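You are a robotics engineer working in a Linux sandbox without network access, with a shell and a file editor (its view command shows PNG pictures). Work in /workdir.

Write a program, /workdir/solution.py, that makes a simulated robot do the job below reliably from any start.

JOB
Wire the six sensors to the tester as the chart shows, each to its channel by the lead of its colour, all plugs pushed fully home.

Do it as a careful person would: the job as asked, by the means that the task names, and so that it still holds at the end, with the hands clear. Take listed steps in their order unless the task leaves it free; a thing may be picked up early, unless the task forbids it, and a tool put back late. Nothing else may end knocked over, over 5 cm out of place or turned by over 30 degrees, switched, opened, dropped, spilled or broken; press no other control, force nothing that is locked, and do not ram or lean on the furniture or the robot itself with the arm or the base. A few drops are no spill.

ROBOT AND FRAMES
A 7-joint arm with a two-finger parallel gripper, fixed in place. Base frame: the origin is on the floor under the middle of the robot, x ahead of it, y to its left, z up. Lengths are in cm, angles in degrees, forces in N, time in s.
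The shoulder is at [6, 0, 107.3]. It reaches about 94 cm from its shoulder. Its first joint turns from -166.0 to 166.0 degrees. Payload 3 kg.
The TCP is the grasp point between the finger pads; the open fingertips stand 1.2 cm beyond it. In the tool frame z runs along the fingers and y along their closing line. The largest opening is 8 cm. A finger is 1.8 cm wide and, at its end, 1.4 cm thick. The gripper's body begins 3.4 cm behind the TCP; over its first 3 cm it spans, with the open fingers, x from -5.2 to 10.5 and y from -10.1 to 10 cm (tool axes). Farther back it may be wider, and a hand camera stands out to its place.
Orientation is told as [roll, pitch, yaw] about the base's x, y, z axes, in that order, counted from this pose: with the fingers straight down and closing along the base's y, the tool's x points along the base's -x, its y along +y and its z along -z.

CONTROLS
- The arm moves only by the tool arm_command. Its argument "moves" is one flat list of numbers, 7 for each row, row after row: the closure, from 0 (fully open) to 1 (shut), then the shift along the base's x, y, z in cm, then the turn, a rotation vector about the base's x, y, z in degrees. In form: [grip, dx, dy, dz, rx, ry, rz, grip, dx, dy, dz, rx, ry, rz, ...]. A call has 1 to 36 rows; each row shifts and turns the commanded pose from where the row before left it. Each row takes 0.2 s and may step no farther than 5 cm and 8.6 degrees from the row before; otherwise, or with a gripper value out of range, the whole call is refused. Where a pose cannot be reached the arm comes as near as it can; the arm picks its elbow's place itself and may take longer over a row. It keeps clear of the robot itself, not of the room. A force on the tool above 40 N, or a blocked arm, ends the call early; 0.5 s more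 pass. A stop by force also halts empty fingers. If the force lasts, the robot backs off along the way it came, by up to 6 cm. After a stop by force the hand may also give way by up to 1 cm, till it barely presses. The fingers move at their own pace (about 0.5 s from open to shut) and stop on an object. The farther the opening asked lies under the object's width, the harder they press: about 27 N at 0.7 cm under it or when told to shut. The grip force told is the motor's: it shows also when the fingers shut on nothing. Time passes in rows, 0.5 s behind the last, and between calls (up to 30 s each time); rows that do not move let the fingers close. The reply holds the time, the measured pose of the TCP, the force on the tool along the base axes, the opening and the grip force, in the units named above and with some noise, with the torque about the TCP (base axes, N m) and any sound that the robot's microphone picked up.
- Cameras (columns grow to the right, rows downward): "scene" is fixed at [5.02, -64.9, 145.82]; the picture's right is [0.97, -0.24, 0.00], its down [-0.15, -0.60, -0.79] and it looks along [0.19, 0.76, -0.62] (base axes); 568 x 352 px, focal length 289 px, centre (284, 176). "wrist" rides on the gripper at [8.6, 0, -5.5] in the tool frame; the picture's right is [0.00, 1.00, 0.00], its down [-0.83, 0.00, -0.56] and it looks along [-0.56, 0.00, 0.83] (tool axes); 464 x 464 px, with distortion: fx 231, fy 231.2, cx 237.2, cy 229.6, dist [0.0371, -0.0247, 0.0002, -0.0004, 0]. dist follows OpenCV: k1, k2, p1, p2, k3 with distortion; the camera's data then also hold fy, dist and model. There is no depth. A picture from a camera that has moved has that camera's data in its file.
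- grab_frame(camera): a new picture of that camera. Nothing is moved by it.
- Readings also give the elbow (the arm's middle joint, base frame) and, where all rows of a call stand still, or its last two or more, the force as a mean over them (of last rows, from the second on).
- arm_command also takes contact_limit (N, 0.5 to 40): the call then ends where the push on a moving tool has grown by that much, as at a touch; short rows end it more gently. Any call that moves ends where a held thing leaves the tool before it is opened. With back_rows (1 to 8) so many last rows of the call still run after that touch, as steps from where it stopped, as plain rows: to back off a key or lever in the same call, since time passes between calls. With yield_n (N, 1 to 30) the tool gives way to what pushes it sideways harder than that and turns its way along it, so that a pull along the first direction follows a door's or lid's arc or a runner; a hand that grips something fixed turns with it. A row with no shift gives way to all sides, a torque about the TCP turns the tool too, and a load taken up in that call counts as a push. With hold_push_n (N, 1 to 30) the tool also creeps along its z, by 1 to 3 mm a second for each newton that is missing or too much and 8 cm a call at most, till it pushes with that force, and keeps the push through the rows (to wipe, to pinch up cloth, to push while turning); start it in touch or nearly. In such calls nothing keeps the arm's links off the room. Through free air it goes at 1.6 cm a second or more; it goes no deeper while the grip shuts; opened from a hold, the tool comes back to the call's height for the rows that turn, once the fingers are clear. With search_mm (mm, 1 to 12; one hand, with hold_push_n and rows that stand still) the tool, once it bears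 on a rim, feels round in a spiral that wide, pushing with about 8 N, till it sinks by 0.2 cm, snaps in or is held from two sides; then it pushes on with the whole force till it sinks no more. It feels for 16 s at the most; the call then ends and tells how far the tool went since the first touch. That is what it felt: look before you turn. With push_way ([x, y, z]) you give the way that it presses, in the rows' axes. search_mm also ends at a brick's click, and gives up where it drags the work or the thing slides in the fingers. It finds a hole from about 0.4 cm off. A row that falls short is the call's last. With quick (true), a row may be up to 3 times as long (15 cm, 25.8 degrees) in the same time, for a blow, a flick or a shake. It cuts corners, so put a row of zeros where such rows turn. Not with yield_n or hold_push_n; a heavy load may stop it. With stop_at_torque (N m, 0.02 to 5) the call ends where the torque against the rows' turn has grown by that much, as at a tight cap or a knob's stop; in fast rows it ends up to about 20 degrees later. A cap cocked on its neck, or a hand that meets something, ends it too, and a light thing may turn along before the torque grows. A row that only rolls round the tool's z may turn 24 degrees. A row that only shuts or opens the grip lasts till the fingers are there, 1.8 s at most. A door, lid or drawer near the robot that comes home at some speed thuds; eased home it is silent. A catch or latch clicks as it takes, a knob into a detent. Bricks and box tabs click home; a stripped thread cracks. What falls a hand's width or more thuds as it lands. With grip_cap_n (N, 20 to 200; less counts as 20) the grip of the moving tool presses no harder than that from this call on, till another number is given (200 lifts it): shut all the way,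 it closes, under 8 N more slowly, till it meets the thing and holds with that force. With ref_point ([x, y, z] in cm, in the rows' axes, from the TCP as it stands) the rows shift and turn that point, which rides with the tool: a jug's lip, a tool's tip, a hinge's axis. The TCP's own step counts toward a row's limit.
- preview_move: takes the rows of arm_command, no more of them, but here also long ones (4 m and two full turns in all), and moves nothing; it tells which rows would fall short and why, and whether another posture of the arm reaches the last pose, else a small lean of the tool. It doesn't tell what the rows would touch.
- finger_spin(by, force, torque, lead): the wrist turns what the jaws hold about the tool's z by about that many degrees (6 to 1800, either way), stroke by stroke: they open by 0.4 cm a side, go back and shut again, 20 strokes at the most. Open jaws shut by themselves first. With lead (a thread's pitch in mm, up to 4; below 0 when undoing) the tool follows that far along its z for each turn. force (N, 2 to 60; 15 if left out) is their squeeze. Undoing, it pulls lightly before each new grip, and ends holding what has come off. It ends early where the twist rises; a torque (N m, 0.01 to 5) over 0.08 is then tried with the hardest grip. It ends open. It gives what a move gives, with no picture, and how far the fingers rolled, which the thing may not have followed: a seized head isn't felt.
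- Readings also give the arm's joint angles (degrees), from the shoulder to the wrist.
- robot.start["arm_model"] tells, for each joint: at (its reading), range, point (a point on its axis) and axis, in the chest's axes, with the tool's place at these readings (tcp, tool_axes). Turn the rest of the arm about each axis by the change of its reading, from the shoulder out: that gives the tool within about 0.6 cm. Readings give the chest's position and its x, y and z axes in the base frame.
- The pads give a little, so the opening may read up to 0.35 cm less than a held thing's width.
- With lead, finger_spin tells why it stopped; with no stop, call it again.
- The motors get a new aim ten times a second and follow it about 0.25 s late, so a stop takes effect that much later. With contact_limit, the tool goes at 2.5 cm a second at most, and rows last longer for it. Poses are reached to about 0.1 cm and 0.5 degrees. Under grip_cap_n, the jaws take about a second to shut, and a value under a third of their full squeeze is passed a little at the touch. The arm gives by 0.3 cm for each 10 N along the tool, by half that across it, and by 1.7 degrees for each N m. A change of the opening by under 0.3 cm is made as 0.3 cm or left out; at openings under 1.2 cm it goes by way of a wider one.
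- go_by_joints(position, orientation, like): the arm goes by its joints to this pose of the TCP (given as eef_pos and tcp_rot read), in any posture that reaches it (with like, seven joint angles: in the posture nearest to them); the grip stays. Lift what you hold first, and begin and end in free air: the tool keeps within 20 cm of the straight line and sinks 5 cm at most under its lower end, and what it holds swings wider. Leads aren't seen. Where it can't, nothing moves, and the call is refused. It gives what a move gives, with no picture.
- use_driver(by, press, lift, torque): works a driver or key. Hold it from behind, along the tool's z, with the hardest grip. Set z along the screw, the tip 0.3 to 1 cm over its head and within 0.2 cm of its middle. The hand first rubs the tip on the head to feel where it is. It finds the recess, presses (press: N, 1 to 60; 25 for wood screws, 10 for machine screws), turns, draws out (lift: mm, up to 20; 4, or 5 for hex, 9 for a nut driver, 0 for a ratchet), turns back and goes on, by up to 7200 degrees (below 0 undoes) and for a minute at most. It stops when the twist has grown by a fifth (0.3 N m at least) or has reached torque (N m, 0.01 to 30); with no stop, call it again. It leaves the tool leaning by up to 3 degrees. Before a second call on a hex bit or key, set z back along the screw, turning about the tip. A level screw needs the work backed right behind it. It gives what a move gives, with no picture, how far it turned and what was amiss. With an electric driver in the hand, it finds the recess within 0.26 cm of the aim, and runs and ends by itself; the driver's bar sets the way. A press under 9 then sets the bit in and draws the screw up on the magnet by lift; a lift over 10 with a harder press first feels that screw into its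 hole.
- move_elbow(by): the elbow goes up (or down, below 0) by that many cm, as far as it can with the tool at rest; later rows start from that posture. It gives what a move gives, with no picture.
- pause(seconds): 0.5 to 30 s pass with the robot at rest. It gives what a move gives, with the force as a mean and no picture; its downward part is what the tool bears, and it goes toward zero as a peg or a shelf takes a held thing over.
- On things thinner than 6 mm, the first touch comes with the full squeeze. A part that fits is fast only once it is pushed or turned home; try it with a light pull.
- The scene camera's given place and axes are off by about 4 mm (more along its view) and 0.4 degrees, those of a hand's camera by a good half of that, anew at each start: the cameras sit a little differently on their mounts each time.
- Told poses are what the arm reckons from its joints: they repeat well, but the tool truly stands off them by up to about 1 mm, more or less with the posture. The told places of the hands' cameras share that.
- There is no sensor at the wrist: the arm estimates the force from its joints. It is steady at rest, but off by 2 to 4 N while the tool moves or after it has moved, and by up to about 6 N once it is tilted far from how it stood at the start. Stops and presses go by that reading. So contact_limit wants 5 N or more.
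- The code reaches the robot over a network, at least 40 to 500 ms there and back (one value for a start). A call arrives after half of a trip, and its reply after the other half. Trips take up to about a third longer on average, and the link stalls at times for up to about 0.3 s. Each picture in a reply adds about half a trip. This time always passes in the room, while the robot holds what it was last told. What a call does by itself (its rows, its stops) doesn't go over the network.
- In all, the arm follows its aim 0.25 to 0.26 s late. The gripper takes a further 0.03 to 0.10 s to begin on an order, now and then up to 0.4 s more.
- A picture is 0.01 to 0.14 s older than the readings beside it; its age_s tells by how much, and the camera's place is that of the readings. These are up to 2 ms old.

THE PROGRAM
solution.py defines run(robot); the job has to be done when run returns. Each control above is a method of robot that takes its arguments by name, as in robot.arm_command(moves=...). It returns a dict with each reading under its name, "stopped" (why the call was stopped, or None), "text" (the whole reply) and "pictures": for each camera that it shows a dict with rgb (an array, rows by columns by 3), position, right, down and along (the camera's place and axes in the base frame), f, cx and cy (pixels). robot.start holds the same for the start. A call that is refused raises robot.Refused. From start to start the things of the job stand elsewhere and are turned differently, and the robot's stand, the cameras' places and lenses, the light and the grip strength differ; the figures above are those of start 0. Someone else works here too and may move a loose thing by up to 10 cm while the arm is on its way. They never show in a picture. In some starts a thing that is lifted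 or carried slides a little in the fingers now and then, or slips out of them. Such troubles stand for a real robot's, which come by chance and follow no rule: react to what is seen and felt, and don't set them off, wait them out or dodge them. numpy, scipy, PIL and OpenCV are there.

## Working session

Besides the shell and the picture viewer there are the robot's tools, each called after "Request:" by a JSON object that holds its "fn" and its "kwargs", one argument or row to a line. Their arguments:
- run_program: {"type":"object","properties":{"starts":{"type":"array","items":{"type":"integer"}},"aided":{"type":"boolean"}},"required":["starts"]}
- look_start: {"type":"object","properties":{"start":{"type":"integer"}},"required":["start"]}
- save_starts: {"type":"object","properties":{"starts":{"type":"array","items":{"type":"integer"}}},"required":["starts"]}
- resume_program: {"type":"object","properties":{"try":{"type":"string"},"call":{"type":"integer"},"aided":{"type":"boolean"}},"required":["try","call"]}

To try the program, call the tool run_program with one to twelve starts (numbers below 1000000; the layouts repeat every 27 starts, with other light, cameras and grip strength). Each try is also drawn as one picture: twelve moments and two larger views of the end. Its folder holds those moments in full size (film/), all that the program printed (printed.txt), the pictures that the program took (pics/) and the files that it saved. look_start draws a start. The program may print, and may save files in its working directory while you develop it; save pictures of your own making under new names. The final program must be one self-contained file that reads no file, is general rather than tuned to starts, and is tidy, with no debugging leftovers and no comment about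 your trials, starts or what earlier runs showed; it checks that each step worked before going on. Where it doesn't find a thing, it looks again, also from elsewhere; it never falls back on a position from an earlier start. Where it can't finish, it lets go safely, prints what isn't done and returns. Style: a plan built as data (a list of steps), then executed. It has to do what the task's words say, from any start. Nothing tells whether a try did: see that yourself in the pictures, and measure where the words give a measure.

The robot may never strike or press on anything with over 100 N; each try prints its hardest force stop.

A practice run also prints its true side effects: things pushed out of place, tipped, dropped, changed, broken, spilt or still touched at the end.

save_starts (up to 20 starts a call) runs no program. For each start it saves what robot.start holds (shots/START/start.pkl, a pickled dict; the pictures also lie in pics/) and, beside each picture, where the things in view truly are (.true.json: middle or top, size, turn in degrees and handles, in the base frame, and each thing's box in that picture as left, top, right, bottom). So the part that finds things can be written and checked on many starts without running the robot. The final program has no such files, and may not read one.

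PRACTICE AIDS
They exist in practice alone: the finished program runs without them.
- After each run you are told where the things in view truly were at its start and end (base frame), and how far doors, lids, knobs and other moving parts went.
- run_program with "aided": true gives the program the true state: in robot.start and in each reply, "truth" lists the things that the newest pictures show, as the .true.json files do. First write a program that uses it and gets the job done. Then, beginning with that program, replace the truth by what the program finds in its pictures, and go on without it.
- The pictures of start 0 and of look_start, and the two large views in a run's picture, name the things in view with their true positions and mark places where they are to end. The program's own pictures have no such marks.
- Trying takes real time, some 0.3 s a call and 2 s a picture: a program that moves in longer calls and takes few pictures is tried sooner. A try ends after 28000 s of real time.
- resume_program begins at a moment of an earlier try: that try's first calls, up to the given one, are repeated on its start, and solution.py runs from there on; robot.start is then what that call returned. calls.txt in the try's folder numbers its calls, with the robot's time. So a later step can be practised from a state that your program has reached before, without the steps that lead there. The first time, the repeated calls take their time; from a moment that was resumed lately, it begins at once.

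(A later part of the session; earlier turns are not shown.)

Request:
{"fn": "run_program", "kwargs": {
  "starts": [20013,20016,20027,20029,20033,20036,20039,20042,20046,20048,20055,20059],
  "aided": true
}}

```text
start 20013: the program ran to its end; ended at 1063 s after 337 calls; force stops 0; side effects: none; picture: runs/018_start20013/film.png
truly, at the start (base frame, cm): yellow lead middle [13.9, 37.3, 74.3]; yellow plug middle [17.0, 49.4, 74.7], turned -31.0 degrees; yellow plug middle [23.1, 45.8, 74.7], turned -31.0 degrees; blue lead middle [1.5, 54.3, 74.3]; red lead middle [32.7, 37.3, 74.3]; red plug middle [42.9, 44.7, 74.7], turned -71.0 degrees; red plug middle [45.1, 38.0, 74.7], turned -72.0 degrees; purple lead middle [24.3, 29.8, 74.4]; purple plug middle [33.3, 38.5, 74.7], turned -58.0 degrees; purple plug middle [36.2, 32.6, 74.7], turned -62.0 degrees; white lead middle [42.6, 5.1, 74.2]; white plug middle [51.3, 14.0, 74.7], turned -61.0 degrees; white plug middle [54.7, 7.9, 74.7], turned -61.0 degrees; orange lead middle [48.1, 21.2, 74.3]; orange plug middle [57.8, 29.1, 74.7], turned -67.0 degrees; orange plug middle [60.5, 22.6, 74.7], turned -67.0 degrees
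truly, at the end (base frame, cm): yellow lead middle [19.8, 54.8, 75.6]; yellow plug middle [19.0, 70.0, 78.2], turned -45.0 degrees; yellow plug middle [34.6, 54.4, 78.2], turned -45.0 degrees; blue lead middle [25.2, 50.3, 76.1]; blue plug middle [40.8, 48.2, 78.2], turned -45.0 degrees; blue plug middle [23.6, 65.4, 78.2], turned 135.0 degrees; red lead middle [29.6, 46.8, 75.9]; red plug middle [43.9, 45.1, 78.2], turned -45.0 degrees; red plug middle [28.3, 60.7, 78.2], turned -44.0 degrees; purple lead middle [40.7, 35.0, 75.8]; purple plug middle [37.7, 51.3, 78.2], turned -45.0 degrees; purple plug middle [56.4, 32.6, 78.2], turned -45.0 degrees; white lead middle [47.5, 25.9, 75.7]; white plug middle [50.2, 38.9, 78.2], turned -45.0 degrees; white plug middle [61.1, 27.9, 78.2], turned -45.0 degrees; orange lead middle [50.1, 25.8, 75.6]

start 20016: the program ran to its end; ended at 823 s after 289 calls; force stops 0; side effects: none; picture: runs/018_start20016/film.png
truly, at the start (base frame, cm): yellow lead middle [18.1, 51.0, 74.4]; yellow plug middle [20.6, 63.2, 74.7], turned -25.0 degrees; yellow plug middle [26.7, 60.0, 74.7], turned -33.0 degrees; blue lead middle [0.8, 63.2, 74.3]; red lead middle [33.6, 42.7, 74.3]; red plug middle [42.7, 51.3, 74.7], turned -63.0 degrees; red plug middle [45.9, 45.0, 74.7], turned -63.0 degrees; purple lead middle [20.6, 42.5, 74.5]; purple plug middle [29.7, 50.7, 74.7], turned -67.0 degrees; purple plug middle [33.1, 44.6, 74.7], turned -64.0 degrees; white lead middle [63.9, 15.8, 74.3]; white plug middle [65.0, 28.2, 74.7], turned -22.0 degrees; white plug middle [71.5, 25.6, 74.7], turned -22.0 degrees; orange lead middle [46.6, 26.0, 74.3]; orange plug middle [49.7, 38.0, 74.7], turned -31.0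 degrees; orange plug middle [55.7, 34.5, 74.7], turned -31.0 degrees
truly, at the end (base frame, cm): yellow lead middle [19.6, 62.0, 75.7]; yellow plug middle [19.0, 77.1, 78.2], turned -45.0 degrees; yellow plug middle [34.6, 61.5, 78.2], turned -46.0 degrees; blue lead middle [24.9, 56.9, 76.7]; blue plug middle [40.8, 55.3, 78.2], turned -45.0 degrees; blue plug middle [23.6, 72.5, 78.2], turned 135.0 degrees; red lead middle [28.8, 52.9, 75.8]; red plug middle [28.3, 67.8, 78.2], turned -45.0 degrees; red plug middle [43.9, 52.2, 78.2], turned -45.0 degrees; purple lead middle [41.1, 43.3, 76.6]; purple plug middle [37.7, 58.4, 78.2], turned 19.0 degrees; purple plug middle [56.4, 39.7, 78.2], turned 135.0 degrees; white lead middle [48.4, 32.2, 76.3]; white plug middle [61.1, 35.0, 78.2], turned 135.0 degrees; white plug middle [50.2, 46.0, 78.2], turned -45.0 degrees; orange lead middle [49.9, 33.4, 76.0]

start 20027: the program ran to its end; ended at 968 s after 358 calls; force stops 0; side effects: none; picture: runs/018_start20027/film.png
truly, at the start (base frame, cm): yellow lead middle [53.1, 24.6, 74.3]; yellow plug middle [64.9, 28.5, 74.7], turned -88.0 degrees; yellow plug middle [65.1, 21.5, 74.7], turned -88.0 degrees; blue lead middle [52.4, 34.6, 74.3]; blue plug middle [63.2, 40.9, 74.7], turned -76.0 degrees; blue plug middle [64.9, 34.1, 74.7], turned -76.0 degrees; red lead middle [64.9, -3.4, 74.3]; red plug middle [76.9, -0.2, 74.7], turned -91.0 degrees; red plug middle [76.8, -7.2, 74.7], turned -91.0 degrees; purple lead middle [62.2, 15.1, 74.3]; purple plug middle [71.9, 23.7, 74.7], turned -76.0 degrees; purple plug middle [73.6, 16.9, 74.7], turned -76.0 degrees; white lead middle [51.6, -38.1, 74.3]; white plug middle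 [60.4, -29.2, 74.7], turned -61.0 degrees; white plug middle [63.8, -35.3, 74.7], turned -61.0 degrees; orange lead middle [64.0, -22.2, 74.3]
truly, at the end (base frame, cm): yellow lead middle [68.0, 24.7, 76.0]; yellow plug middle [78.0, 14.0, 78.2], turned 90.0 degrees; yellow plug middle [78.0, 36.1, 78.2], turned -90.0 degrees; blue lead middle [68.1, 17.7, 76.3]; blue plug middle [78.0, 5.2, 78.2], turned -90.0 degrees; blue plug middle [78.0, 29.5, 78.2], turned 90.0 degrees; red lead middle [68.6, 12.1, 76.5]; red plug middle [78.0, 0.8, 78.2], turned 90.0 degrees; red plug middle [78.0, 22.9, 78.2], turned -90.0 degrees; purple lead middle [68.9, -5.0, 75.6]; purple plug middle [78.0, 9.6, 78.2], turned -89.0 degrees; purple plug middle [78.0, -16.9, 78.2], turned -91.0 degrees; white lead middle [67.0, -16.4, 76.4]; white plug middle [78.0, -23.5, 78.2], turned 90.0 degrees; white plug middle [78.0, -8.0, 78.2], turned -90.0 degrees; orange lead middle [74.6, -17.2, 78.8]
Not done: could not see that all plugs are home

start 20029: the program ran to its end; ended at 839 s after 305 calls; force stops 0; side effects: none; picture: runs/018_start20029/film.png
truly, at the start (base frame, cm): yellow lead middle [11.7, 45.5, 74.3]; yellow plug middle [12.0, 58.0, 74.7], turned -18.0 degrees; yellow plug middle [18.7, 55.8, 74.7], turned -18.0 degrees; blue lead middle [3.9, 63.9, 74.3]; blue plug middle [7.8, 75.7, 74.7], turned -34.0 degrees; blue plug middle [13.5, 71.7, 74.7], turned -34.0 degrees; red lead middle [30.5, 33.4, 74.4]; red plug middle [32.3, 45.6, 74.7], turned -25.0 degrees; red plug middle [38.7, 42.9, 74.7], turned -27.0 degrees; purple lead middle [18.1, 60.8, 74.6]; purple plug middle [26.9, 68.0, 74.7], turned -69.0 degrees;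 purple plug middle [29.4, 61.4, 74.7], turned -69.0 degrees; white lead middle [47.5, 16.2, 74.3]; white plug middle [53.3, 27.2, 74.7], turned -44.0 degrees; white plug middle [58.3, 22.3, 74.7], turned -44.0 degrees; orange lead middle [36.0, 33.8, 74.3]
truly, at the end (base frame, cm): yellow lead middle [15.8, 66.1, 76.0]; yellow plug middle [31.1, 65.0, 78.2], turned -45.0 degrees; yellow plug middle [15.5, 80.7, 78.2], turned 135.0 degrees; blue lead middle [21.3, 60.6, 77.3]; blue plug middle [37.3, 58.8, 78.2], turned -45.0 degrees; blue plug middle [20.1, 76.0, 78.2], turned 135.0 degrees; red lead middle [25.3, 56.4, 75.5]; red plug middle [24.8, 71.3, 78.2], turned -45.0 degrees; red plug middle [40.4, 55.7, 78.2], turned -45.0 degrees; purple lead middle [37.5, 45.7, 75.8]; purple plug middle [34.2, 61.9, 78.2], turned -45.0 degrees; purple plug middle [52.9, 43.2, 78.1], turned -46.0 degrees; white lead middle [44.3, 36.1, 75.8]; white plug middle [46.7, 49.5, 78.2], turned -45.0 degrees; white plug middle [57.6, 38.5, 78.2], turned -45.0 degrees; orange lead middle [46.6, 36.4, 75.6]

start 20033: the program ran to its end; ended at 882 s after 286 calls; force stops 0; side effects: none; picture: runs/018_start20033/film.png
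truly, at the start (base frame, cm): yellow lead middle [22.6, 66.7, 74.3]; yellow plug middle [32.6, 74.1, 74.7], turned -70.0 degrees; yellow plug middle [35.0, 67.5, 74.7], turned -70.0 degrees; blue lead middle [16.5, 54.9, 74.3]; blue plug middle [22.0, 66.1, 74.7], turned -43.0 degrees; blue plug middle [27.1, 61.3, 74.7], turned -42.0 degrees; red lead middle [49.7, 39.6, 74.3]; red plug middle [56.2, 50.2, 74.7], turned -48.0 degrees; red plug middle [60.9, 45.1, 74.7], turned -48.0 degrees; purple lead middle [32.5, 46.7, 74.3]; purple plug middle [41.7, 55.1, 74.7], turned -64.0 degrees; purple plug middle [44.8, 48.8, 74.7], turned -64.0 degrees; white lead middle [52.2, 16.9, 74.2]; white plug middle [61.8, 24.8, 74.7], turned -67.0 degrees; white plug middle [64.5, 18.3, 74.7], turned -67.0 degrees; orange lead middle [61.2, 28.1, 74.3]
truly, at the end (base frame, cm): yellow lead middle [30.4, 65.3, 75.7]; yellow plug middle [29.6, 80.7, 78.2], turned -45.0 degrees; yellow plug middle [45.2, 65.1, 78.2], turned -45.0 degrees; blue lead middle [35.6, 60.5, 75.9]; blue plug middle [34.3, 76.0, 78.2], turned -44.0 degrees; blue plug middle [51.4, 58.8, 78.2], turned -45.0 degrees; red lead middle [39.1, 56.5, 75.8]; red plug middle [38.9, 71.3, 78.2], turned -45.0 degrees; red plug middle [54.5, 55.7, 78.2], turned -46.0 degrees; purple lead middle [51.2, 46.3, 75.7]; purple plug middle [67.1, 43.2, 78.2], turned -45.0 degrees; purple plug middle [48.3, 61.9, 78.2], turned 135.0 degrees; white lead middle [58.1, 36.3, 75.8]; white plug middle [60.8, 49.5, 78.2], turned -45.0 degrees; white plug middle [71.7, 38.5, 78.2], turned -45.0 degrees; orange lead middle [61.1, 37.2, 76.1]

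start 20036: the program ran to its end; ended at 843 s after 280 calls; force stops 0; side effects: none; picture: runs/018_start20036/film.png
truly, at the start (base frame, cm): yellow lead middle [47.5, 44.9, 74.3]; yellow plug middle [60.5, 45.8, 74.7], turned -103.0 degrees; yellow plug middle [57.8, 39.1, 74.7], turned -95.0 degrees; blue lead middle [47.0, 48.4, 74.6]; blue plug middle [53.9, 58.0, 74.7], turned -58.0 degrees; blue plug middle [59.1, 53.2, 74.7], turned -57.0 degrees; red lead middle [51.8, 7.3, 74.3]; red plug middle [63.0, 11.5, 74.7], turned -79.0 degrees; red plug middle [64.3, 4.6, 74.7], turned -79.0 degrees; purple lead middle [46.8, 28.9, 74.3]; purple plug middle [58.5, 24.5, 74.7], turned -127.0 degrees; purple plug middle [54.3, 18.9, 74.7], turned -127.0 degrees; white lead middle [59.3, -30.9, 74.3]; white plug middle [66.5, -20.8, 74.7], turned -52.0 degrees; white plug middle [70.8, -26.3, 74.7], turned -52.0 degrees; orange lead middle [40.5, 1.6, 74.3]
truly, at the end (base frame, cm): yellow lead middle [57.7, 39.7, 75.6]; yellow plug middle [68.0, 51.1, 78.2], turned -90.0 degrees; yellow plug middle [68.0, 29.0, 78.2], turned -90.0 degrees; blue lead middle [57.9, 32.4, 76.9]; blue plug middle [68.0, 20.2, 78.2], turned -90.0 degrees; blue plug middle [68.0, 44.5, 78.2], turned 90.0 degrees; red lead middle [58.1, 26.4, 75.8]; red plug middle [68.0, 15.8, 78.2], turned 90.0 degrees; red plug middle [68.0, 37.9, 78.2], turned -90.0 degrees; purple lead middle [58.6, 11.5, 76.5]; purple plug middle [68.0, -1.9, 78.2], turned -90.0 degrees; purple plug middle [68.0, 24.6, 78.2], turned 90.0 degrees; white lead middle [57.0, -1.4, 76.2]; white plug middle [68.0, -8.5, 78.2], turned 90.0 degrees; white plug middle [68.0, 7.0,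 78.2], turned -90.0 degrees; orange lead middle [58.9, -2.1, 75.9]

start 20039: the program ran to its end; ended at 840 s after 296 calls; force stops 0; side effects: none; picture: runs/018_start20039/film.png
truly, at the start (base frame, cm): yellow lead middle [2.9, 53.9, 74.3]; yellow plug middle [13.2, 60.9, 74.7], turned -72.0 degrees; yellow plug middle [15.3, 54.2, 74.7], turned -72.0 degrees; blue lead middle [-1.5, 69.9, 74.3]; blue plug middle [2.0, 81.9, 74.7], turned -32.0 degrees; blue plug middle [7.9, 78.1, 74.7], turned -32.0 degrees; red lead middle [27.9, 30.4, 74.4]; red plug middle [32.0, 42.2, 74.7], turned -37.0 degrees; red plug middle [37.7, 38.0, 74.7], turned -36.0 degrees; purple lead middle [21.6, 45.2, 74.3]; purple plug middle [25.3, 57.1, 74.7], turned -34.0 degrees; purple plug middle [31.1, 53.2, 74.7], turned -34.0 degrees; white lead middle [62.0, 14.1, 74.3]; white plug middle [59.8, 26.3, 74.7], turned -6.0 degrees; white plug middle [66.7, 25.6, 74.7], turned -6.0 degrees; orange lead middle [33.9, 34.6, 74.3]
truly, at the end (base frame, cm): yellow lead middle [12.8, 61.8, 75.7]; yellow plug middle [11.9, 77.1, 78.2], turned -45.0 degrees; yellow plug middle [27.6, 61.5, 78.2], turned -45.0 degrees; blue lead middle [18.0, 57.0, 76.5]; blue plug middle [33.8, 55.3, 78.2], turned -45.0 degrees; blue plug middle [16.6, 72.5, 78.2], turned 135.0 degrees; red lead middle [21.5, 53.3, 76.1]; red plug middle [36.9, 52.2, 78.2], turned -45.0 degrees; red plug middle [21.3, 67.8, 78.2], turned 135.0 degrees; purple lead middle [33.5, 42.0, 75.9]; purple plug middle [30.7, 58.4, 78.2], turned -45.0 degrees; purple plug middle [49.4, 39.7, 78.2], turned -45.0 degrees; white lead middle [41.0, 32.4, 75.9]; white plug middle [54.0,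 35.0, 78.1], turned 135.0 degrees; white plug middle [43.1, 45.9, 78.2], turned -45.0 degrees; orange lead middle [43.0, 32.7, 75.8]

start 20042: the program ran to its end; ended at 892 s after 286 calls; force stops 0; side effects: none; picture: runs/018_start20042/film.png
truly, at the start (base frame, cm): yellow lead middle [25.6, 46.8, 74.3]; yellow plug middle [24.1, 59.1, 74.7], turned -9.0 degrees; yellow plug middle [31.0, 58.0, 74.7], turned -9.0 degrees; blue lead middle [5.0, 71.0, 74.3]; blue plug middle [13.5, 80.1, 74.7], turned -59.0 degrees; blue plug middle [17.1, 74.0, 74.7], turned -59.0 degrees; red lead middle [41.1, 35.5, 74.4]; red plug middle [45.0, 47.9, 74.7], turned -46.0 degrees; red plug middle [49.9, 42.8, 74.7], turned -46.0 degrees; purple lead middle [34.1, 30.7, 74.3]; purple plug middle [39.7, 41.8, 74.7], turned -43.0 degrees; purple plug middle [44.8, 37.1, 74.7], turned -43.0 degrees; white lead middle [49.9, 10.2, 74.3]; white plug middle [60.2, 17.2, 74.7], turned -72.0 degrees; white plug middle [62.3, 10.5, 74.7], turned -72.0 degrees; orange lead middle [50.2, 24.4, 74.3]
truly, at the end (base frame, cm): yellow lead middle [23.3, 58.3, 75.6]; yellow plug middle [22.5, 73.6, 78.2], turned -45.0 degrees; yellow plug middle [38.1, 58.0, 78.2], turned -45.0 degrees; blue lead middle [28.9, 53.0, 75.9]; blue plug middle [27.1, 68.9, 78.1], turned -45.0 degrees; blue plug middle [44.4, 51.8, 78.2], turned -45.0 degrees; red lead middle [32.4, 49.8, 75.6]; red plug middle [47.5, 48.7, 78.2], turned -45.0 degrees; red plug middle [31.8, 64.3, 78.2], turned 135.0 degrees; purple lead middle [44.2, 38.6, 75.8]; purple plug middle [41.3, 54.9, 78.2], turned -45.0 degrees; purple plug middle [60.0, 36.1, 78.2], turned -45.0 degrees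; white lead middle [51.9, 28.9, 76.0]; white plug middle [64.6, 31.4, 78.1], turned 135.0 degrees; white plug middle [53.7, 42.4, 78.2], turned -45.0 degrees; orange lead middle [53.5, 29.3, 75.7]

start 20046: the program ran to its end; ended at 788 s after 282 calls; force stops 0; side effects: none; picture: runs/018_start20046/film.png
truly, at the start (base frame, cm): yellow lead middle [20.9, 41.5, 74.3]; yellow plug middle [21.0, 54.0, 74.7], turned -17.0 degrees; yellow plug middle [27.7, 51.9, 74.7], turned -17.0 degrees; blue lead middle [10.5, 57.4, 74.3]; blue plug middle [13.5, 69.5, 74.7], turned -30.0 degrees; blue plug middle [19.6, 65.9, 74.7], turned -30.0 degrees; red lead middle [44.5, 30.7, 74.3]; red plug middle [50.9, 41.4, 74.7], turned -47.0 degrees; red plug middle [55.7, 36.3, 74.7], turned -47.0 degrees; purple lead middle [35.7, 34.2, 74.3]; purple plug middle [39.6, 46.0, 74.7], turned -35.0 degrees; purple plug middle [45.4, 42.1, 74.7], turned -35.0 degrees; white lead middle [46.7, 8.5, 74.3]; white plug middle [57.2, 15.2, 74.7], turned -74.0 degrees; white plug middle [59.2, 8.4, 74.7], turned -74.0 degrees; orange lead middle [52.5, 21.7, 74.3]
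truly, at the end (base frame, cm): yellow lead middle [27.1, 54.9, 76.1]; yellow plug middle [41.7, 54.4, 78.2], turned 135.0 degrees; yellow plug middle [26.0, 70.1, 78.2], turned -45.0 degrees; blue lead middle [32.1, 49.8, 76.4]; blue plug middle [47.9, 48.2, 78.2], turned -45.0 degrees; blue plug middle [30.7, 65.4, 78.2], turned 135.0 degrees; red lead middle [35.5, 45.9, 75.8]; red plug middle [35.4, 60.7, 78.2], turned -45.0 degrees; red plug middle [51.0, 45.1, 78.2], turned -45.0 degrees; purple lead middle [47.7, 35.9, 75.9]; purple plug middle [63.5, 32.6, 78.2], turned -46.0 degrees; purple plug middle [44.8, 51.3, 78.2], turned 135.0 degrees; white lead middle [54.5, 25.8, 75.8]; white plug middle [57.2, 38.9, 78.2], turned -45.0 degrees; white plug middle [68.2, 27.9, 78.2], turned -45.0 degrees; orange lead middle [57.2, 25.8, 75.6]

start 20048: the program ran to its end; ended at 781 s after 294 calls; force stops 0; side effects: none; picture: runs/018_start20048/film.png
truly, at the start (base frame, cm): yellow lead middle [17.3, 39.6, 74.3]; yellow plug middle [18.2, 52.0, 74.7], turned -21.0 degrees; yellow plug middle [24.8, 49.5, 74.7], turned -21.0 degrees; blue lead middle [4.3, 51.6, 74.3]; blue plug middle [8.5, 63.3, 74.7], turned -36.0 degrees; blue plug middle [14.2, 59.2, 74.7], turned -36.0 degrees; red lead middle [35.4, 29.1, 74.3]; red plug middle [43.2, 38.8, 74.7], turned -55.0 degrees; red plug middle [47.3, 33.0, 74.7], turned -55.0 degrees; purple lead middle [33.0, 43.0, 74.3]; purple plug middle [35.3, 55.2, 74.7], turned -27.0 degrees; purple plug middle [41.5, 52.1, 74.7], turned -27.0 degrees; white lead middle [47.6, 8.7, 74.3]; white plug middle [55.8, 18.1, 74.7], turned -57.0 degrees; white plug middle [59.5, 12.2,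 74.7], turned -57.0 degrees; orange lead middle [53.3, 22.6, 74.3]
truly, at the end (base frame, cm): yellow lead middle [23.4, 58.3, 75.6]; yellow plug middle [22.5, 73.6, 78.2], turned -45.0 degrees; yellow plug middle [38.1, 58.0, 78.2], turned -45.0 degrees; blue lead middle [28.6, 53.3, 76.8]; blue plug middle [44.4, 51.8, 78.2], turned -45.0 degrees; blue plug middle [27.2, 68.9, 78.2], turned 135.0 degrees; red lead middle [32.1, 49.4, 75.8]; red plug middle [31.9, 64.3, 78.2], turned -45.0 degrees; red plug middle [47.5, 48.6, 78.2], turned -45.0 degrees; purple lead middle [44.2, 39.2, 75.9]; purple plug middle [60.0, 36.1, 78.2], turned -45.0 degrees; purple plug middle [41.3, 54.8, 78.1], turned 134.0 degrees; white lead middle [50.9, 29.4, 75.8]; white plug middle [53.7, 42.4, 78.2], turned -45.0 degrees; white plug middle [64.7, 31.5, 78.2], turned -45.0 degrees; orange lead middle [53.5, 29.4, 75.6]

start 20055: the program ran to its end; ended at 984 s after 315 calls; force stops 0; side effects: none; picture: runs/018_start20055/film.png
truly, at the start (base frame, cm): yellow lead middle [4.5, 52.2, 74.3]; yellow plug middle [12.3, 61.9, 74.7], turned -56.0 degrees; yellow plug middle [16.3, 56.1, 74.7], turned -55.0 degrees; blue lead middle [-7.8, 61.2, 74.2]; blue plug middle [0.4, 70.5, 74.7], turned -58.0 degrees; blue plug middle [4.2, 64.6, 74.7], turned -58.0 degrees; red lead middle [37.2, 39.4, 74.3]; red plug middle [37.5, 51.8, 74.7], turned -18.0 degrees; red plug middle [44.2, 49.7, 74.7], turned -18.0 degrees; purple lead middle [16.6, 58.9, 74.3]; purple plug middle [25.5, 67.6, 74.7], turned -62.0 degrees; purple plug middle [28.8, 61.4, 74.7], turned -62.0 degrees; white lead middle [33.4, 19.3, 74.1]; white plug middle [41.7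, 28.6, 74.7], turned -58.0 degrees; white plug middle [45.3, 22.6, 74.7], turned -58.0 degrees; orange lead middle [38.4, 27.7, 74.9]
truly, at the end (base frame, cm): yellow lead middle [15.9, 66.1, 75.9]; yellow plug middle [31.1, 65.0, 78.2], turned -45.0 degrees; yellow plug middle [15.5, 80.7, 78.2], turned 135.0 degrees; blue lead middle [22.1, 59.6, 77.1]; blue plug middle [20.1, 76.0, 78.2], turned -45.0 degrees; blue plug middle [37.3, 58.8, 78.2], turned -45.0 degrees; red lead middle [25.2, 57.4, 76.4]; red plug middle [40.4, 55.7, 78.2], turned -45.0 degrees; red plug middle [24.8, 71.3, 78.2], turned 135.0 degrees; purple lead middle [37.1, 45.8, 75.6]; purple plug middle [34.2, 61.9, 78.2], turned -45.0 degrees; purple plug middle [52.9, 43.2, 78.2], turned -46.0 degrees; white lead middle [43.9, 36.4, 75.8]; white plug middle [46.7, 49.5, 78.2], turned -45.0 degrees; white plug middle [57.6, 38.5, 78.2], turned -45.0 degrees; orange lead middle [47.2, 36.0, 75.9]

start 20059: the program ran to its end; ended at 868 s after 288 calls; force stops 0; side effects: none; picture: runs/018_start20059/film.png
truly, at the start (base frame, cm): yellow lead middle [20.9, 59.9, 74.3]; yellow plug middle [27.5, 70.4, 74.7], turned -49.0 degrees; yellow plug middle [32.1, 65.1, 74.7], turned -49.0 degrees; blue lead middle [3.5, 68.9, 74.3]; blue plug middle [14.2, 75.4, 74.7], turned -75.0 degrees; blue plug middle [16.0, 68.7, 74.7], turned -75.0 degrees; red lead middle [39.2, 31.4, 74.3]; red plug middle [41.0, 43.8, 74.7], turned -24.0 degrees; red plug middle [47.4, 40.9, 74.7], turned -24.0 degrees; purple lead middle [32.5, 50.8, 74.3]; purple plug middle [42.7, 58.0, 74.7], turned -71.0 degrees; purple plug middle [44.9, 51.4, 74.7], turned -71.0 degrees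; white lead middle [64.8, 17.2, 74.3]; white plug middle [74.6, 24.9, 74.7], turned -68.0 degrees; white plug middle [77.2, 18.4, 74.7], turned -68.0 degrees; orange lead middle [50.4, 20.3, 74.3]
truly, at the end (base frame, cm): yellow lead middle [26.4, 62.3, 75.6]; yellow plug middle [26.1, 77.1, 78.2], turned -45.0 degrees; yellow plug middle [41.7, 61.5, 78.2], turned -45.0 degrees; blue lead middle [32.5, 56.4, 76.2]; blue plug middle [30.7, 72.5, 78.2], turned -45.0 degrees; blue plug middle [47.9, 55.3, 78.2], turned -45.0 degrees; red lead middle [36.4, 52.8, 75.5]; red plug middle [51.0, 52.2, 78.2], turned 135.0 degrees; red plug middle [35.4, 67.8, 78.2], turned -45.0 degrees; purple lead middle [47.6, 42.1, 75.9]; purple plug middle [44.8, 58.4, 78.2], turned -45.0 degrees; purple plug middle [63.5, 39.7, 78.2], turned -46.0 degrees; white lead middle [54.5, 33.1, 75.6]; white plug middle [57.2, 45.9, 78.2], turned -45.0 degrees; white plug middle [68.2, 35.0, 78.2], turned -45.0 degrees; orange lead middle [57.3, 33.3, 75.8]
```

```bash
cd /workdir; dev/sm 018 1400 | sed -E 's/[0-9]+ \* (connect|hoist) T\([^)]*\) OOR; [0-9]+ J\[[^]]*\]; //g' | grep -vE '^  [0-9]+ [A-Z]+; (gj; )*$' | cut -c1-700; dev/lg 018_start20027 270 400 | tail -70 | cut -c1-120
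```

```text
018_start20013 ['337', '1062.7']  ybrypbrowpwo x -1.57..-1.49 
  25 YELLOW; gj; 31 refit_lying(yellow,P(-15.9,13.0 y14)) -> P(-15.9,13.0 y14); gj; 55 G(P(-22.8,40.0 y78) -0.1 c5.2 y68 l20); 57 refit_lying(yellow,P(-22.8,40.0 y78)) -> P(-22.8,40.0 y78); 62 hold[-0.24, 0.19, 7.95, 0.88]; 
  69 ORANGE; 73 refit_lying(orange,P(-5.8,-29.7 y-23)) -> P(-5.8,-29.7 y-23); gj; 99 refit_lying(orange,P(-22.5,-14.5 y79)) -> P(-22.5,-14.5 y79); 
  111 RED; 115 G(P(-5.7,-7.9 y-32) -5.6 c5.7 y-24 l5); 119 * take T(-10.9,-5.5,1.4 y-24 l5) F[-0.0,0.0,1.6] gap 0.27 g32; 119 free_place P(-10.0,-21.9 y-16); 127 refit_lying(red,P(-11.3,-18.9 y12)) -> P(-11.6,-19.0,1.0 y13 p15); 150 survey([red]); 157 refit_lying(red,P(-22.8,6.3 y-113)) -> P(-22.8,6.3 y-113); 159 * take T(-22.7,6.8,1.9 y-83 l20) F[-1.3,-1.0,2.0] gap 2.81 g0 touch; 163 measure_hold False; 163 insert -> False; 163 free_place P(-20.0,-6.2 y0); gj; 173 refit_lying(red,P(-20.0,-6.2 y-41)) -> P(-20.0,-6.2 y-41); 
  185 WHITE; gj; 191 refit_lying(white,P(-18.3,-29.3 y-17)) -> P(-18.3,-29.3 y-17); gj; 217 refit_lying(wh
018_start20016 ['289', '823.1']  ybrypbrowpwo x -1.51..-1.44 
  25 YELLOW; gj; 31 refit_lying(yellow,P(-8.2,15.4 y12)) -> P(-8.2,15.4 y12); 55 refit_lying(yellow,P(-18.8,41.5 y83)) -> P(-18.8,41.5 y83); 
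  67 ORANGE; 71 refit_lying(orange,P(-7.5,-16.2 y13)) -> P(-7.5,-16.2 y13); 94 refit_lying(orange,P(-23.4,-15.3 y86)) -> P(-23.4,-15.3 y86); 
  106 RED; 110 G(P(-5.2,-8.5 y-20) -7.3 c5.9 y-16 l5); 114 * take T(-12.3,-6.5,1.4 y-16 l5) F[1.9,0.3,2.5] gap 0.29 g36; 114 free_place P(-10.0,-20.5 y-10); 124 refit_lying(red,P(-3.2,-1.9 y-4)) -> P(-3.2,-1.9 y-4); 147 refit_lying(red,P(-22.1,-5.9 y-64)) -> P(-22.1,-5.9 y-64); 
  159 WHITE; 163 refit_lying(white,P(-0.8,-40.5 y23)) -> P(-0.8,-40.5 y23); 187 refit_lying(white,P(-22.7,-35.2 y-86)) -> P(-22.7,-35.2 y-86); 
  199 PURPLE; 203 refit_lying(purple,P(-15.4,-2.8 y-109)) -> P(-15.4,-2.8 y-109); 227 refit_lying(purple,P(-23.8,2.8 y97)) -> P(-23.8,2.8 y97); 
  239 BLUE; 243 refit_lying(blue,P(-12.1,38.8 y-3)) -> P(-12.1,38.8 y-3); 268 refit_lying(blue,P(-22.5,27.4 y84)) -> P(-22.5,27.4 y84); 
018_start20027 ['358', '967.7'] Not done: could not see that all plugs are home ybrypbr-wpw- x -1.56..-1.56 
  29 PURPLE; gj; 35 refit_lying(purple,P(-5.9,13.8 y14)) -> P(-5.9,13.8 y14); 59 refit_lying(purple,P(-21.9,5.5 y75)) -> P(-21.9,5.5 y75); 
  71 YELLOW; 75 refit_lying(yellow,P(-14.4,18.5 y1)) -> P(-14.4,18.5 y1); gj; 102 refit_lying(yellow,P(-23.6,7.8 y-92)) -> P(-23.6,7.8 y-92); 
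  114 ORANGE; 118 refit_lying(orange,P(-5.0,-31.8 y-17)) -> P(-5.0,-31.8 y-17); 143 refit_lying(orange,P(-24.7,-22.1 y-105)) -> P(-24.7,-22.1 y-105); 
  155 RED; 159 G(P(-2.7,-10.0 y-2) -8.9 c6.1 y2 l5); 163 * take T(-11.6,-10.3,1.5 y2 l5 r-1) F[1.5,1.1,2.4] gap 0.26 g38; 163 free_place P(-16.0,-22.0 y-1); 169 G(P(-16.5,-19.8 y0) -0.4 c13.2 y0 l20); 171 refit_lying(red,P(-16.5,-19.8 y0)) -> P(-17.0,-19.8,1.2 y4 p21); 175 * hoist T(-3.5,-19.9,17.6 y-17 l36) F[1.8,3.1,-3.5] gap 1.28 g38 touch; 175 hoist() -> False; 175 sink(); 180 G(P(-10.1,-20.0 y-36) -0.8 c14.7 y-66 l20); 182 refit_lying(red,P(-10.1,-20.0 y-36)) -> P(-10.2,-19.9,1.0 y-32 p12); 186 * hoist T(-3.3,-19.6,18.1 y-15 l36) F[1.2,2.1,-4.0] gap 1.31 g38 touch; 186 hoist() -> Fa
018_start20029 ['305', '838.9']  ybrypbr-wpw- x -1.64..-1.46 
  25 ORANGE; gj; 31 refit_lying(orange,P(-11.8,-23.7 y-30)) -> P(-11.8,-23.7 y-30); 54 G(P(-22.8,-5.3 y90) -0.1 c3.5 y120 l20); 56 refit_lying(orange,P(-22.8,-5.3 y90)) -> P(-22.8,-5.3 y90); 
  68 WHITE; 72 refit_lying(white,P(-12.7,-31.5 y-0)) -> P(-12.7,-31.5 y-0); 85 hold[0.15, -0.09, 0.06, 0.72]; 96 refit_lying(white,P(-21.4,-36.8 y-87)) -> P(-21.4,-36.8 y-87); 100 * carry T(-15.9,-26.5,10.8 y-0 l-8) F[-0.9,0.9,0.9] gap 0.00 g26 thud SLIP; 100 carry(10) -> False; 102 survey([white]); 109 G(P(-13.3,-28.2 y-42) -8.9 c6.7 y-54 l5); 113 * take T(-19.5,-21.9,1.4 y-54 l5) F[0.5,0.0,0.6] gap 0.30 g35; 113 free_place P(-16.0,-34.2 y-21); 121 refit_lying(white,P(-20.8,-34.4 y-75)) -> P(-20.8,-34.4 y-75); 
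  133 RED; 137 refit_lying(red,P(-14.5,-3.6 y23)) -> P(-14.5,-3.6 y23); 160 refit_lying(red,P(-22.0,-6.2 y-84)) -> P(-22.0,-6.2 y-84); gj; 
  174 PURPLE; 178 refit_lying(purple,P(-5.3,9.6 y-25)) -> P(-5.3,9.6 y-25); 198 seated(purple,9) -> 0.11; 202 refit_lying(purple,P(-21.9,-2.0 y81)) -> P(-21.9,-2.0 y81); 
  214 YELLOW; 218 refit_lying(yellow,P(-20.1,19.4 y27)) -> P(-20.1,19.4 y27
018_start20033 ['286', '882.1']  ybrypbr-wpw- x -1.60..-1.46 
  25 PURPLE; gj; 31 refit_lying(purple,P(-11.1,6.3 y-20)) -> P(-11.1,6.3 y-20); 55 refit_lying(purple,P(-22.8,5.1 y85)) -> P(-22.8,5.1 y85); 
  67 BLUE; 71 refit_lying(blue,P(-17.2,28.1 y1)) -> P(-17.2,28.1 y1); 88 push(1) -> False; 88 withdraw(1); 93 * insert T(-1.9,26.5,5.2 y-0 l19 r-1) F[-8.9,-0.3,1.2] gap 1.29 g39 snap  [0.49, 0.47, 0.04]; gj; 103 refit_lying(blue,P(-22.2,5.7 y-82)) -> P(-22.2,5.7 y-82); 
  115 YELLOW; 119 refit_lying(yellow,P(-7.0,19.9 y-25)) -> P(-7.0,19.9 y-25); 143 refit_lying(yellow,P(-22.3,37.5 y90)) -> P(-22.3,37.5 y90); 
  157 RED; 161 refit_lying(red,P(-4.3,-7.2 y-4)) -> P(-4.3,-7.2 y-4); 184 refit_lying(red,P(-21.9,-6.3 y-88)) -> P(-21.9,-6.3 y-88); 
  196 ORANGE; 200 refit_lying(orange,P(-5.7,-25.3 y9)) -> P(-5.7,-25.3 y9); gj; 226 refit_lying(orange,P(-22.1,-5.6 y67)) -> P(-22.1,-5.6 y67); 
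  238 WHITE; 242 refit_lying(white,P(-18.3,-29.2 y-23)) -> P(-18.3,-29.2 y-23); 265 refit_lying(white,P(-22.3,-36.4 y-89)) -> P(-22.3,-36.4 y-89); 
018_start20036 ['280', '842.9']  ybrypbrowpwo x -1.61..-1.43 
  25 ORANGE; gj; 31 refit_lying(orange,P(-18.3,-22.6 y-15)) -> P(-18.3,-22.6 y-15); 54 refit_lying(orange,P(-17.5,-35.4 y-65)) -> P(-17.5,-35.4 y-65); 
  66 RED; 72 refit_lying(red,P(-5.3,-13.3 y10)) -> P(-5.3,-13.3 y10); 95 refit_lying(red,P(-23.2,-5.1 y-91)) -> P(-23.2,-5.1 y-91); gj; 
  109 WHITE; 113 refit_lying(white,P(1.2,-44.3 y37)) -> P(1.2,-44.3 y37); 137 refit_lying(white,P(-22.7,-35.7 y-87)) -> P(-22.7,-35.7 y-87); 
  149 PURPLE; 153 refit_lying(purple,P(-11.0,6.6 y-37)) -> P(-11.0,6.6 y-37); 177 refit_lying(purple,P(-24.5,3.7 y90)) -> P(-24.5,3.7 y90); 
  189 YELLOW; 193 refit_lying(yellow,P(-11.7,21.1 y-6)) -> P(-11.7,21.1 y-6); 218 refit_lying(yellow,P(-22.0,39.0 y92)) -> P(-22.0,39.0 y92); 
  230 BLUE; 234 refit_lying(blue,P(-15.5,39.9 y34)) -> P(-15.5,39.9 y34); 259 refit_lying(blue,P(-22.2,27.2 y85)) -> P(-22.2,27.2 y85); 
018_start20039 ['296', '840.0']  ybrypbr-wpw- x -1.60..-1.49 
  33 WHITE; gj; 39 refit_lying(white,P(0.7,-42.1 y39)) -> P(0.7,-42.1 y39); 53 hold[-0.12, -0.06, -8.02, 0.78]; 64 refit_lying(white,P(-22.4,-35.4 y-86)) -> P(-22.4,-35.4 y-86); 
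  76 YELLOW; gj; 82 refit_lying(yellow,P(-15.3,14.5 y-28)) -> P(-15.3,14.5 y-28); gj; 109 refit_lying(yellow,P(-24.6,27.9 y86)) -> P(-24.6,27.9 y86); 
  121 RED; 125 refit_lying(red,P(-12.0,-5.7 y7)) -> P(-12.0,-5.7 y7); gj; 152 refit_lying(red,P(-24.3,21.8 y89)) -> P(-24.3,21.8 y89); 
  164 ORANGE; 168 refit_lying(orange,P(-5.0,-18.0 y-10)) -> P(-5.0,-18.0 y-10); 193 refit_lying(orange,P(-21.9,-8.7 y81)) -> P(-21.9,-8.7 y81); 
  205 PURPLE; 209 refit_lying(purple,P(-4.9,2.6 y11)) -> P(-4.9,2.6 y11); 219 * connect T(-20.3,10.8,49.0 y35 l2
018_start20042 ['286', '891.4']  ybrypbr-wpw- x -1.62..-1.45 
  29 YELLOW; gj; 35 refit_lying(yellow,P(-6.6,16.0 y36)) -> P(-6.6,16.0 y36); 59 refit_lying(yellow,P(-22.6,32.6 y84)) -> P(-22.6,32.6 y84); 
  71 ORANGE; 75 refit_lying(orange,P(-6.5,-28.2 y-19)) -> P(-6.5,-28.2 y-19); 98 refit_lying(orange,P(-24.0,-16.8 y81)) -> P(-24.0,-16.8 y81); 
  110 RED; 116 refit_lying(red,P(-3.8,-0.9 y-2)) -> P(-3.8,-0.9 y-2); 129 hold[0.07, -0.12, -4.42, 0.88]; 140 refit_lying(red,P(-21.4,25.7 y97)) -> P(-21.4,25.7 y97); 
  152 WHITE; 156 refit_lying(white,P(-17.9,-39.6 y-25)) -> P(-17.9,-39.6 y-25); 181 refit_lying(white,P(-22.5,-36.1 y-81)) -> P(-22.5,-36.1 y-81); 
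  193 PURPLE; 197 refit_lying(purple,P(-11.6,-8.4 y1)) -> P(-11.6,-8.4 y1); gj; 224 refit_lying(purple,P(-24.0,4.5 y93)) -> P(-24.0,4.5 y93); 
  236 BLUE; 240 refit_lying(blue,P(-5.1,37.3 y-15)) -> P(-5.1,37.3 y-15); 250 * connect T(-18.9,34.9,49.0 y42 l20) OOR; 250 J[70,0,17,
018_start20046 ['282', '787.6']  ybrypbr-wpw- x -1.53..-1.51 
  25 PURPLE; gj; 31 refit_lying(purple,P(-8.9,6.4 y10)) -> P(-8.9,6.4 y10); 55 refit_lying(purple,P(-23.4,0.3 y86)) -> P(-23.4,0.3 y86); 
  67 YELLOW; 71 refit_lying(yellow,P(-13.2,19.0 y28)) -> P(-13.2,19.0 y28); 84 hold[0.19, -0.3, -6.34, 0.93]; gj; 97 refit_lying(yellow,P(-23.5,7.9 y-91)) -> P(-23.5,7.9 y-91); 
  109 RED; gj; 115 refit_lying(red,P(-4.2,-4.7 y-3)) -> P(-4.2,-4.7 y-3); 138 refit_lying(red,P(-22.1,-3.8 y-84)) -> P(-22.1,-3.8 y-84); 
  150 ORANGE; gj; 156 refit_lying(orange,P(-7.9,-28.1 y-27)) -> P(-7.9,-28.1 y-27); 179 refit_lying(orange,P(-22.2,-7.5 y89)) -> P(-22.2,-7.5 y89); 
  191 WHITE; 195 refit_lying(white,P(-18.3,-27.7 y-30)) -> P(-18.3,-27.7 y-30); 220 refit_lying(white,P(-22.4,-36.4 y-89)) -> P(-22.4,-36.4 y-89); 
  232 BLUE; 236 refit_lying(blue,P(-10.8,41.4 y14)) -> P(-10.8,41.4 y14); 250 hold[0.09, -0.2, -5.8, 0.89]; 261 refit_lying(blue,P(-22.7,27.0 y84)) -> P(-22.7,27.0 y84); 
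018_start20048 ['294', '781.2']  ybrypbr-wpw- x -1.54..-1.46 
  33 PURPLE; gj; 39 refit_lying(purple,P(-5.6,11.1 y17)) -> P(-5.6,11.1 y17); 63 refit_lying(purple,P(-23.0,0.2 y84)) -> P(-23.0,0.2 y84); 
  75 YELLOW; 79 refit_lying(yellow,P(-17.0,14.4 y23)) -> P(-17.0,14.4 y23); 103 refit_lying(yellow,P(-22.7,39.2 y88)) -> P(-22.7,39.2 y88); 
  115 RED; 119 refit_lying(red,P(-11.5,-6.1 y-11)) -> P(-11.5,-6.1 y-11); gj; 145 refit_lying(red,P(-22.2,-6.2 y-88)) -> P(-22.2,-6.2 y-88); 
  157 ORANGE; gj; 163 refit_lying(orange,P(-3.5,-27.4 y6)) -> P(-3.5,-27.4 y6); gj; 189 refit_lying(orange,P(-21.9,-6.9 y89)) -> P(-21.9,-6.9 y89); 
  201 WHITE; 205 refit_lying(white,P(-17.3,-29.4 y-14)) -> P(-17.3,-29.4 y-14); gj; 232 refit_lying(white,P(-22.3,-36.2 y-89)) -> P(-22.3,-36.2 y-89); 
  244 BLUE; 248 refit_lying(blue,P(-18.7,35.7 y8)) -> P(-18.7,35.7 y8); 2
018_start20055 ['315', '983.4']  ybrypbr-wpw- x -1.57..-1.46 
  33 PURPLE; gj; 39 refit_lying(purple,P(-5.7,10.1 y-18)) -> P(-5.7,10.1 y-18); 63 refit_lying(purple,P(-24.1,-3.2 y78)) -> P(-24.1,-3.2 y78); 
  75 YELLOW; 81 refit_lying(yellow,P(-16.3,22.2 y58)) -> P(-16.3,22.2 y58); 103 survey([yellow]); 110 refit_lying(yellow,P(-21.0,39.3 y80)) -> P(-21.0,39.3,1.0 y79 p14); 118 push(0) -> False; 118 withdraw(0); 123 * insert T(-2.1,33.1,5.2 y-0 l16) F[-8.1,0.4,0.5] gap 1.33 g30  [0.29, 0.21, 0.12]; 
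  129 RED; 135 refit_lying(red,P(-6.4,-2.8 y27)) -> P(-6.4,-2.8 y27); 158 refit_lying(red,P(-24.9,16.8 y90)) -> P(-24.9,16.8 y90); 
  170 ORANGE; 174 refit_lying(orange,P(-12.6,-24.7 y-17)) -> P(-12.6,-24.7 y-17); 199 refit_lying(orange,P(-21.5,-6.6 y79)) -> P(-21.5,-6.6 y79); 204 measure_hold False; 204 insert -> False; 204 free_place P(-10.0,-6.6 y0); 212 refit_lying(orange,P(-9.8,-6.4 y6)) -> P(-9.8,-6.4 y6); 
  224 WHITE; 228 refit_lying(white,P(-7.3,-24.1 y-55)) -> P(-7.3,-24.1 y-55); 251 refit_lying(white,P(-22.3,-37.5 y-92)) -> P(-22.3,-37.5 y-92); 
  263 BLUE; 267 refit_lying(blue,P(-20.9,29.7 y-14)) -> P(-20.9,29.7 y-14); 292 refit_lying(blue,P(-22.
018_start20059 ['288', '867.7']  ybrypbr-wpw- x -1.62..-1.53 
  29 ORANGE; gj; 35 refit_lying(orange,P(-13.0,-19.7 y38)) -> P(-13.0,-19.7 y38); 59 refit_lying(orange,P(-25.0,-22.1 y-96)) -> P(-25.0,-22.1 y-96); 
  71 WHITE; 75 refit_lying(white,P(-4.2,-38.1 y-24)) -> P(-4.2,-38.1 y-24); 91 push(8) -> False; 91 withdraw(8); 96 * insert T(-2.5,-10.9,5.0 y-1 l18 r-1) F[-7.5,-0.9,0.2] gap 1.32 g29 [0.28, 0.38, 0.03]; 106 refit_lying(white,P(-21.8,-36.1 y-87)) -> P(-21.8,-36.1 y-87); 
  118 RED; 122 refit_lying(red,P(-12.1,-7.5 y18)) -> P(-12.1,-7.5 y18); 146 refit_lying(red,P(-25.1,-3.9 y-93)) -> P(-25.1,-3.9 y-93); 
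  158 PURPLE; 164 refit_lying(purple,P(-6.4,1.5 y-27)) -> P(-6.4,1.5 y-27); 187 refit_lying(purple,P(-23.8,4.5 y93)) -> P(-23.8,4.5 y93); 
  199 YELLOW; 203 refit_lying(yellow,P(-5.3,27.3 y-5)) -> P(-5.3,27.3 y-5); 226 refit_lying(yellow,P(-21.9,5.1 y-92)) -> P(-21.9,5.1 y-92); 
  238 BLUE; 242 refit_lying(blue,P(-14.6,34.2 y-30)) -> P(-14.6,34.2 y-30); 267 refit_lying(blue,P(-22.3,28.2 y90)) -> P(-22.3,28.2 y90); 
327 inspect()
329   fit_seated(yellow,0) -> -0.01
329   fit_seated(blue,1) -> 0.01
329   fit_seated(red,2) -> -0.05
331   fit_seated(yellow,3) -> -0.03
331   fit_seated(purple,4) -> -0.02
331   fit_seated(blue,5) -> -0.02
333   fit_seated(red,6) -> -0.04
333   fit_seated(orange,7) -> 0.03
333   fit_seated(white,8) -> -0.01
335   fit_seated(purple,9) -> None
337   fit_seated(purple,9) -> -0.02
337   fit_seated(white,10) -> -0.02
337   fit_seated(orange,11) -> 0.06
337 inspect -> False
337 connect(purple)
337 connect -> True
337 connect(yellow)
337 connect -> True
337 connect(orange)
337 connect -> True
337 connect(red)
337 connect -> True
337 connect(white)
337 connect -> True
337 connect(blue)
337 connect -> True
337 inspect()
339   fit_seated(yellow,0) -> -0.02
339   fit_seated(blue,1) -> 0.01
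339   fit_seated(red,2) -> -0.06
341   fit_seated(yellow,3) -> -0.04
341   fit_seated(purple,4) -> -0.04
341   fit_seated(blue,5) -> -0.03
343   fit_seated(red,6) -> -0.05
343   fit_seated(orange,7) -> 0.01
343   fit_seated(white,8) -> -0.03
345   fit_seated(purple,9) -> None
347   fit_seated(purple,9) -> -0.01
347   fit_seated(white,10) -> -0.05
347   fit_seated(orange,11) -> 0.03
347 inspect -> False
347 connect(purple)
347 connect -> True
347 connect(yellow)
347 connect -> True
347 connect(orange)
347 connect -> True
347 connect(red)
347 connect -> True
347 connect(white)
347 connect -> True
347 connect(blue)
347 connect -> True
347 inspect()
349   fit_seated(yellow,0) -> -0.04
349   fit_seated(blue,1) -> -0.01
349   fit_seated(red,2) -> -0.05
351   fit_seated(yellow,3) -> -0.05
351   fit_seated(purple,4) -> -0.04
351   fit_seated(blue,5) -> -0.03
353   fit_seated(red,6) -> -0.04
353   fit_seated(orange,7) -> 0.03
353   fit_seated(white,8) -> -0.02
355   fit_seated(purple,9) -> None
357   fit_seated(purple,9) -> -0.01
357   fit_seated(white,10) -> -0.03
357   fit_seated(orange,11) -> 0.05
357 inspect -> False
358 end
```

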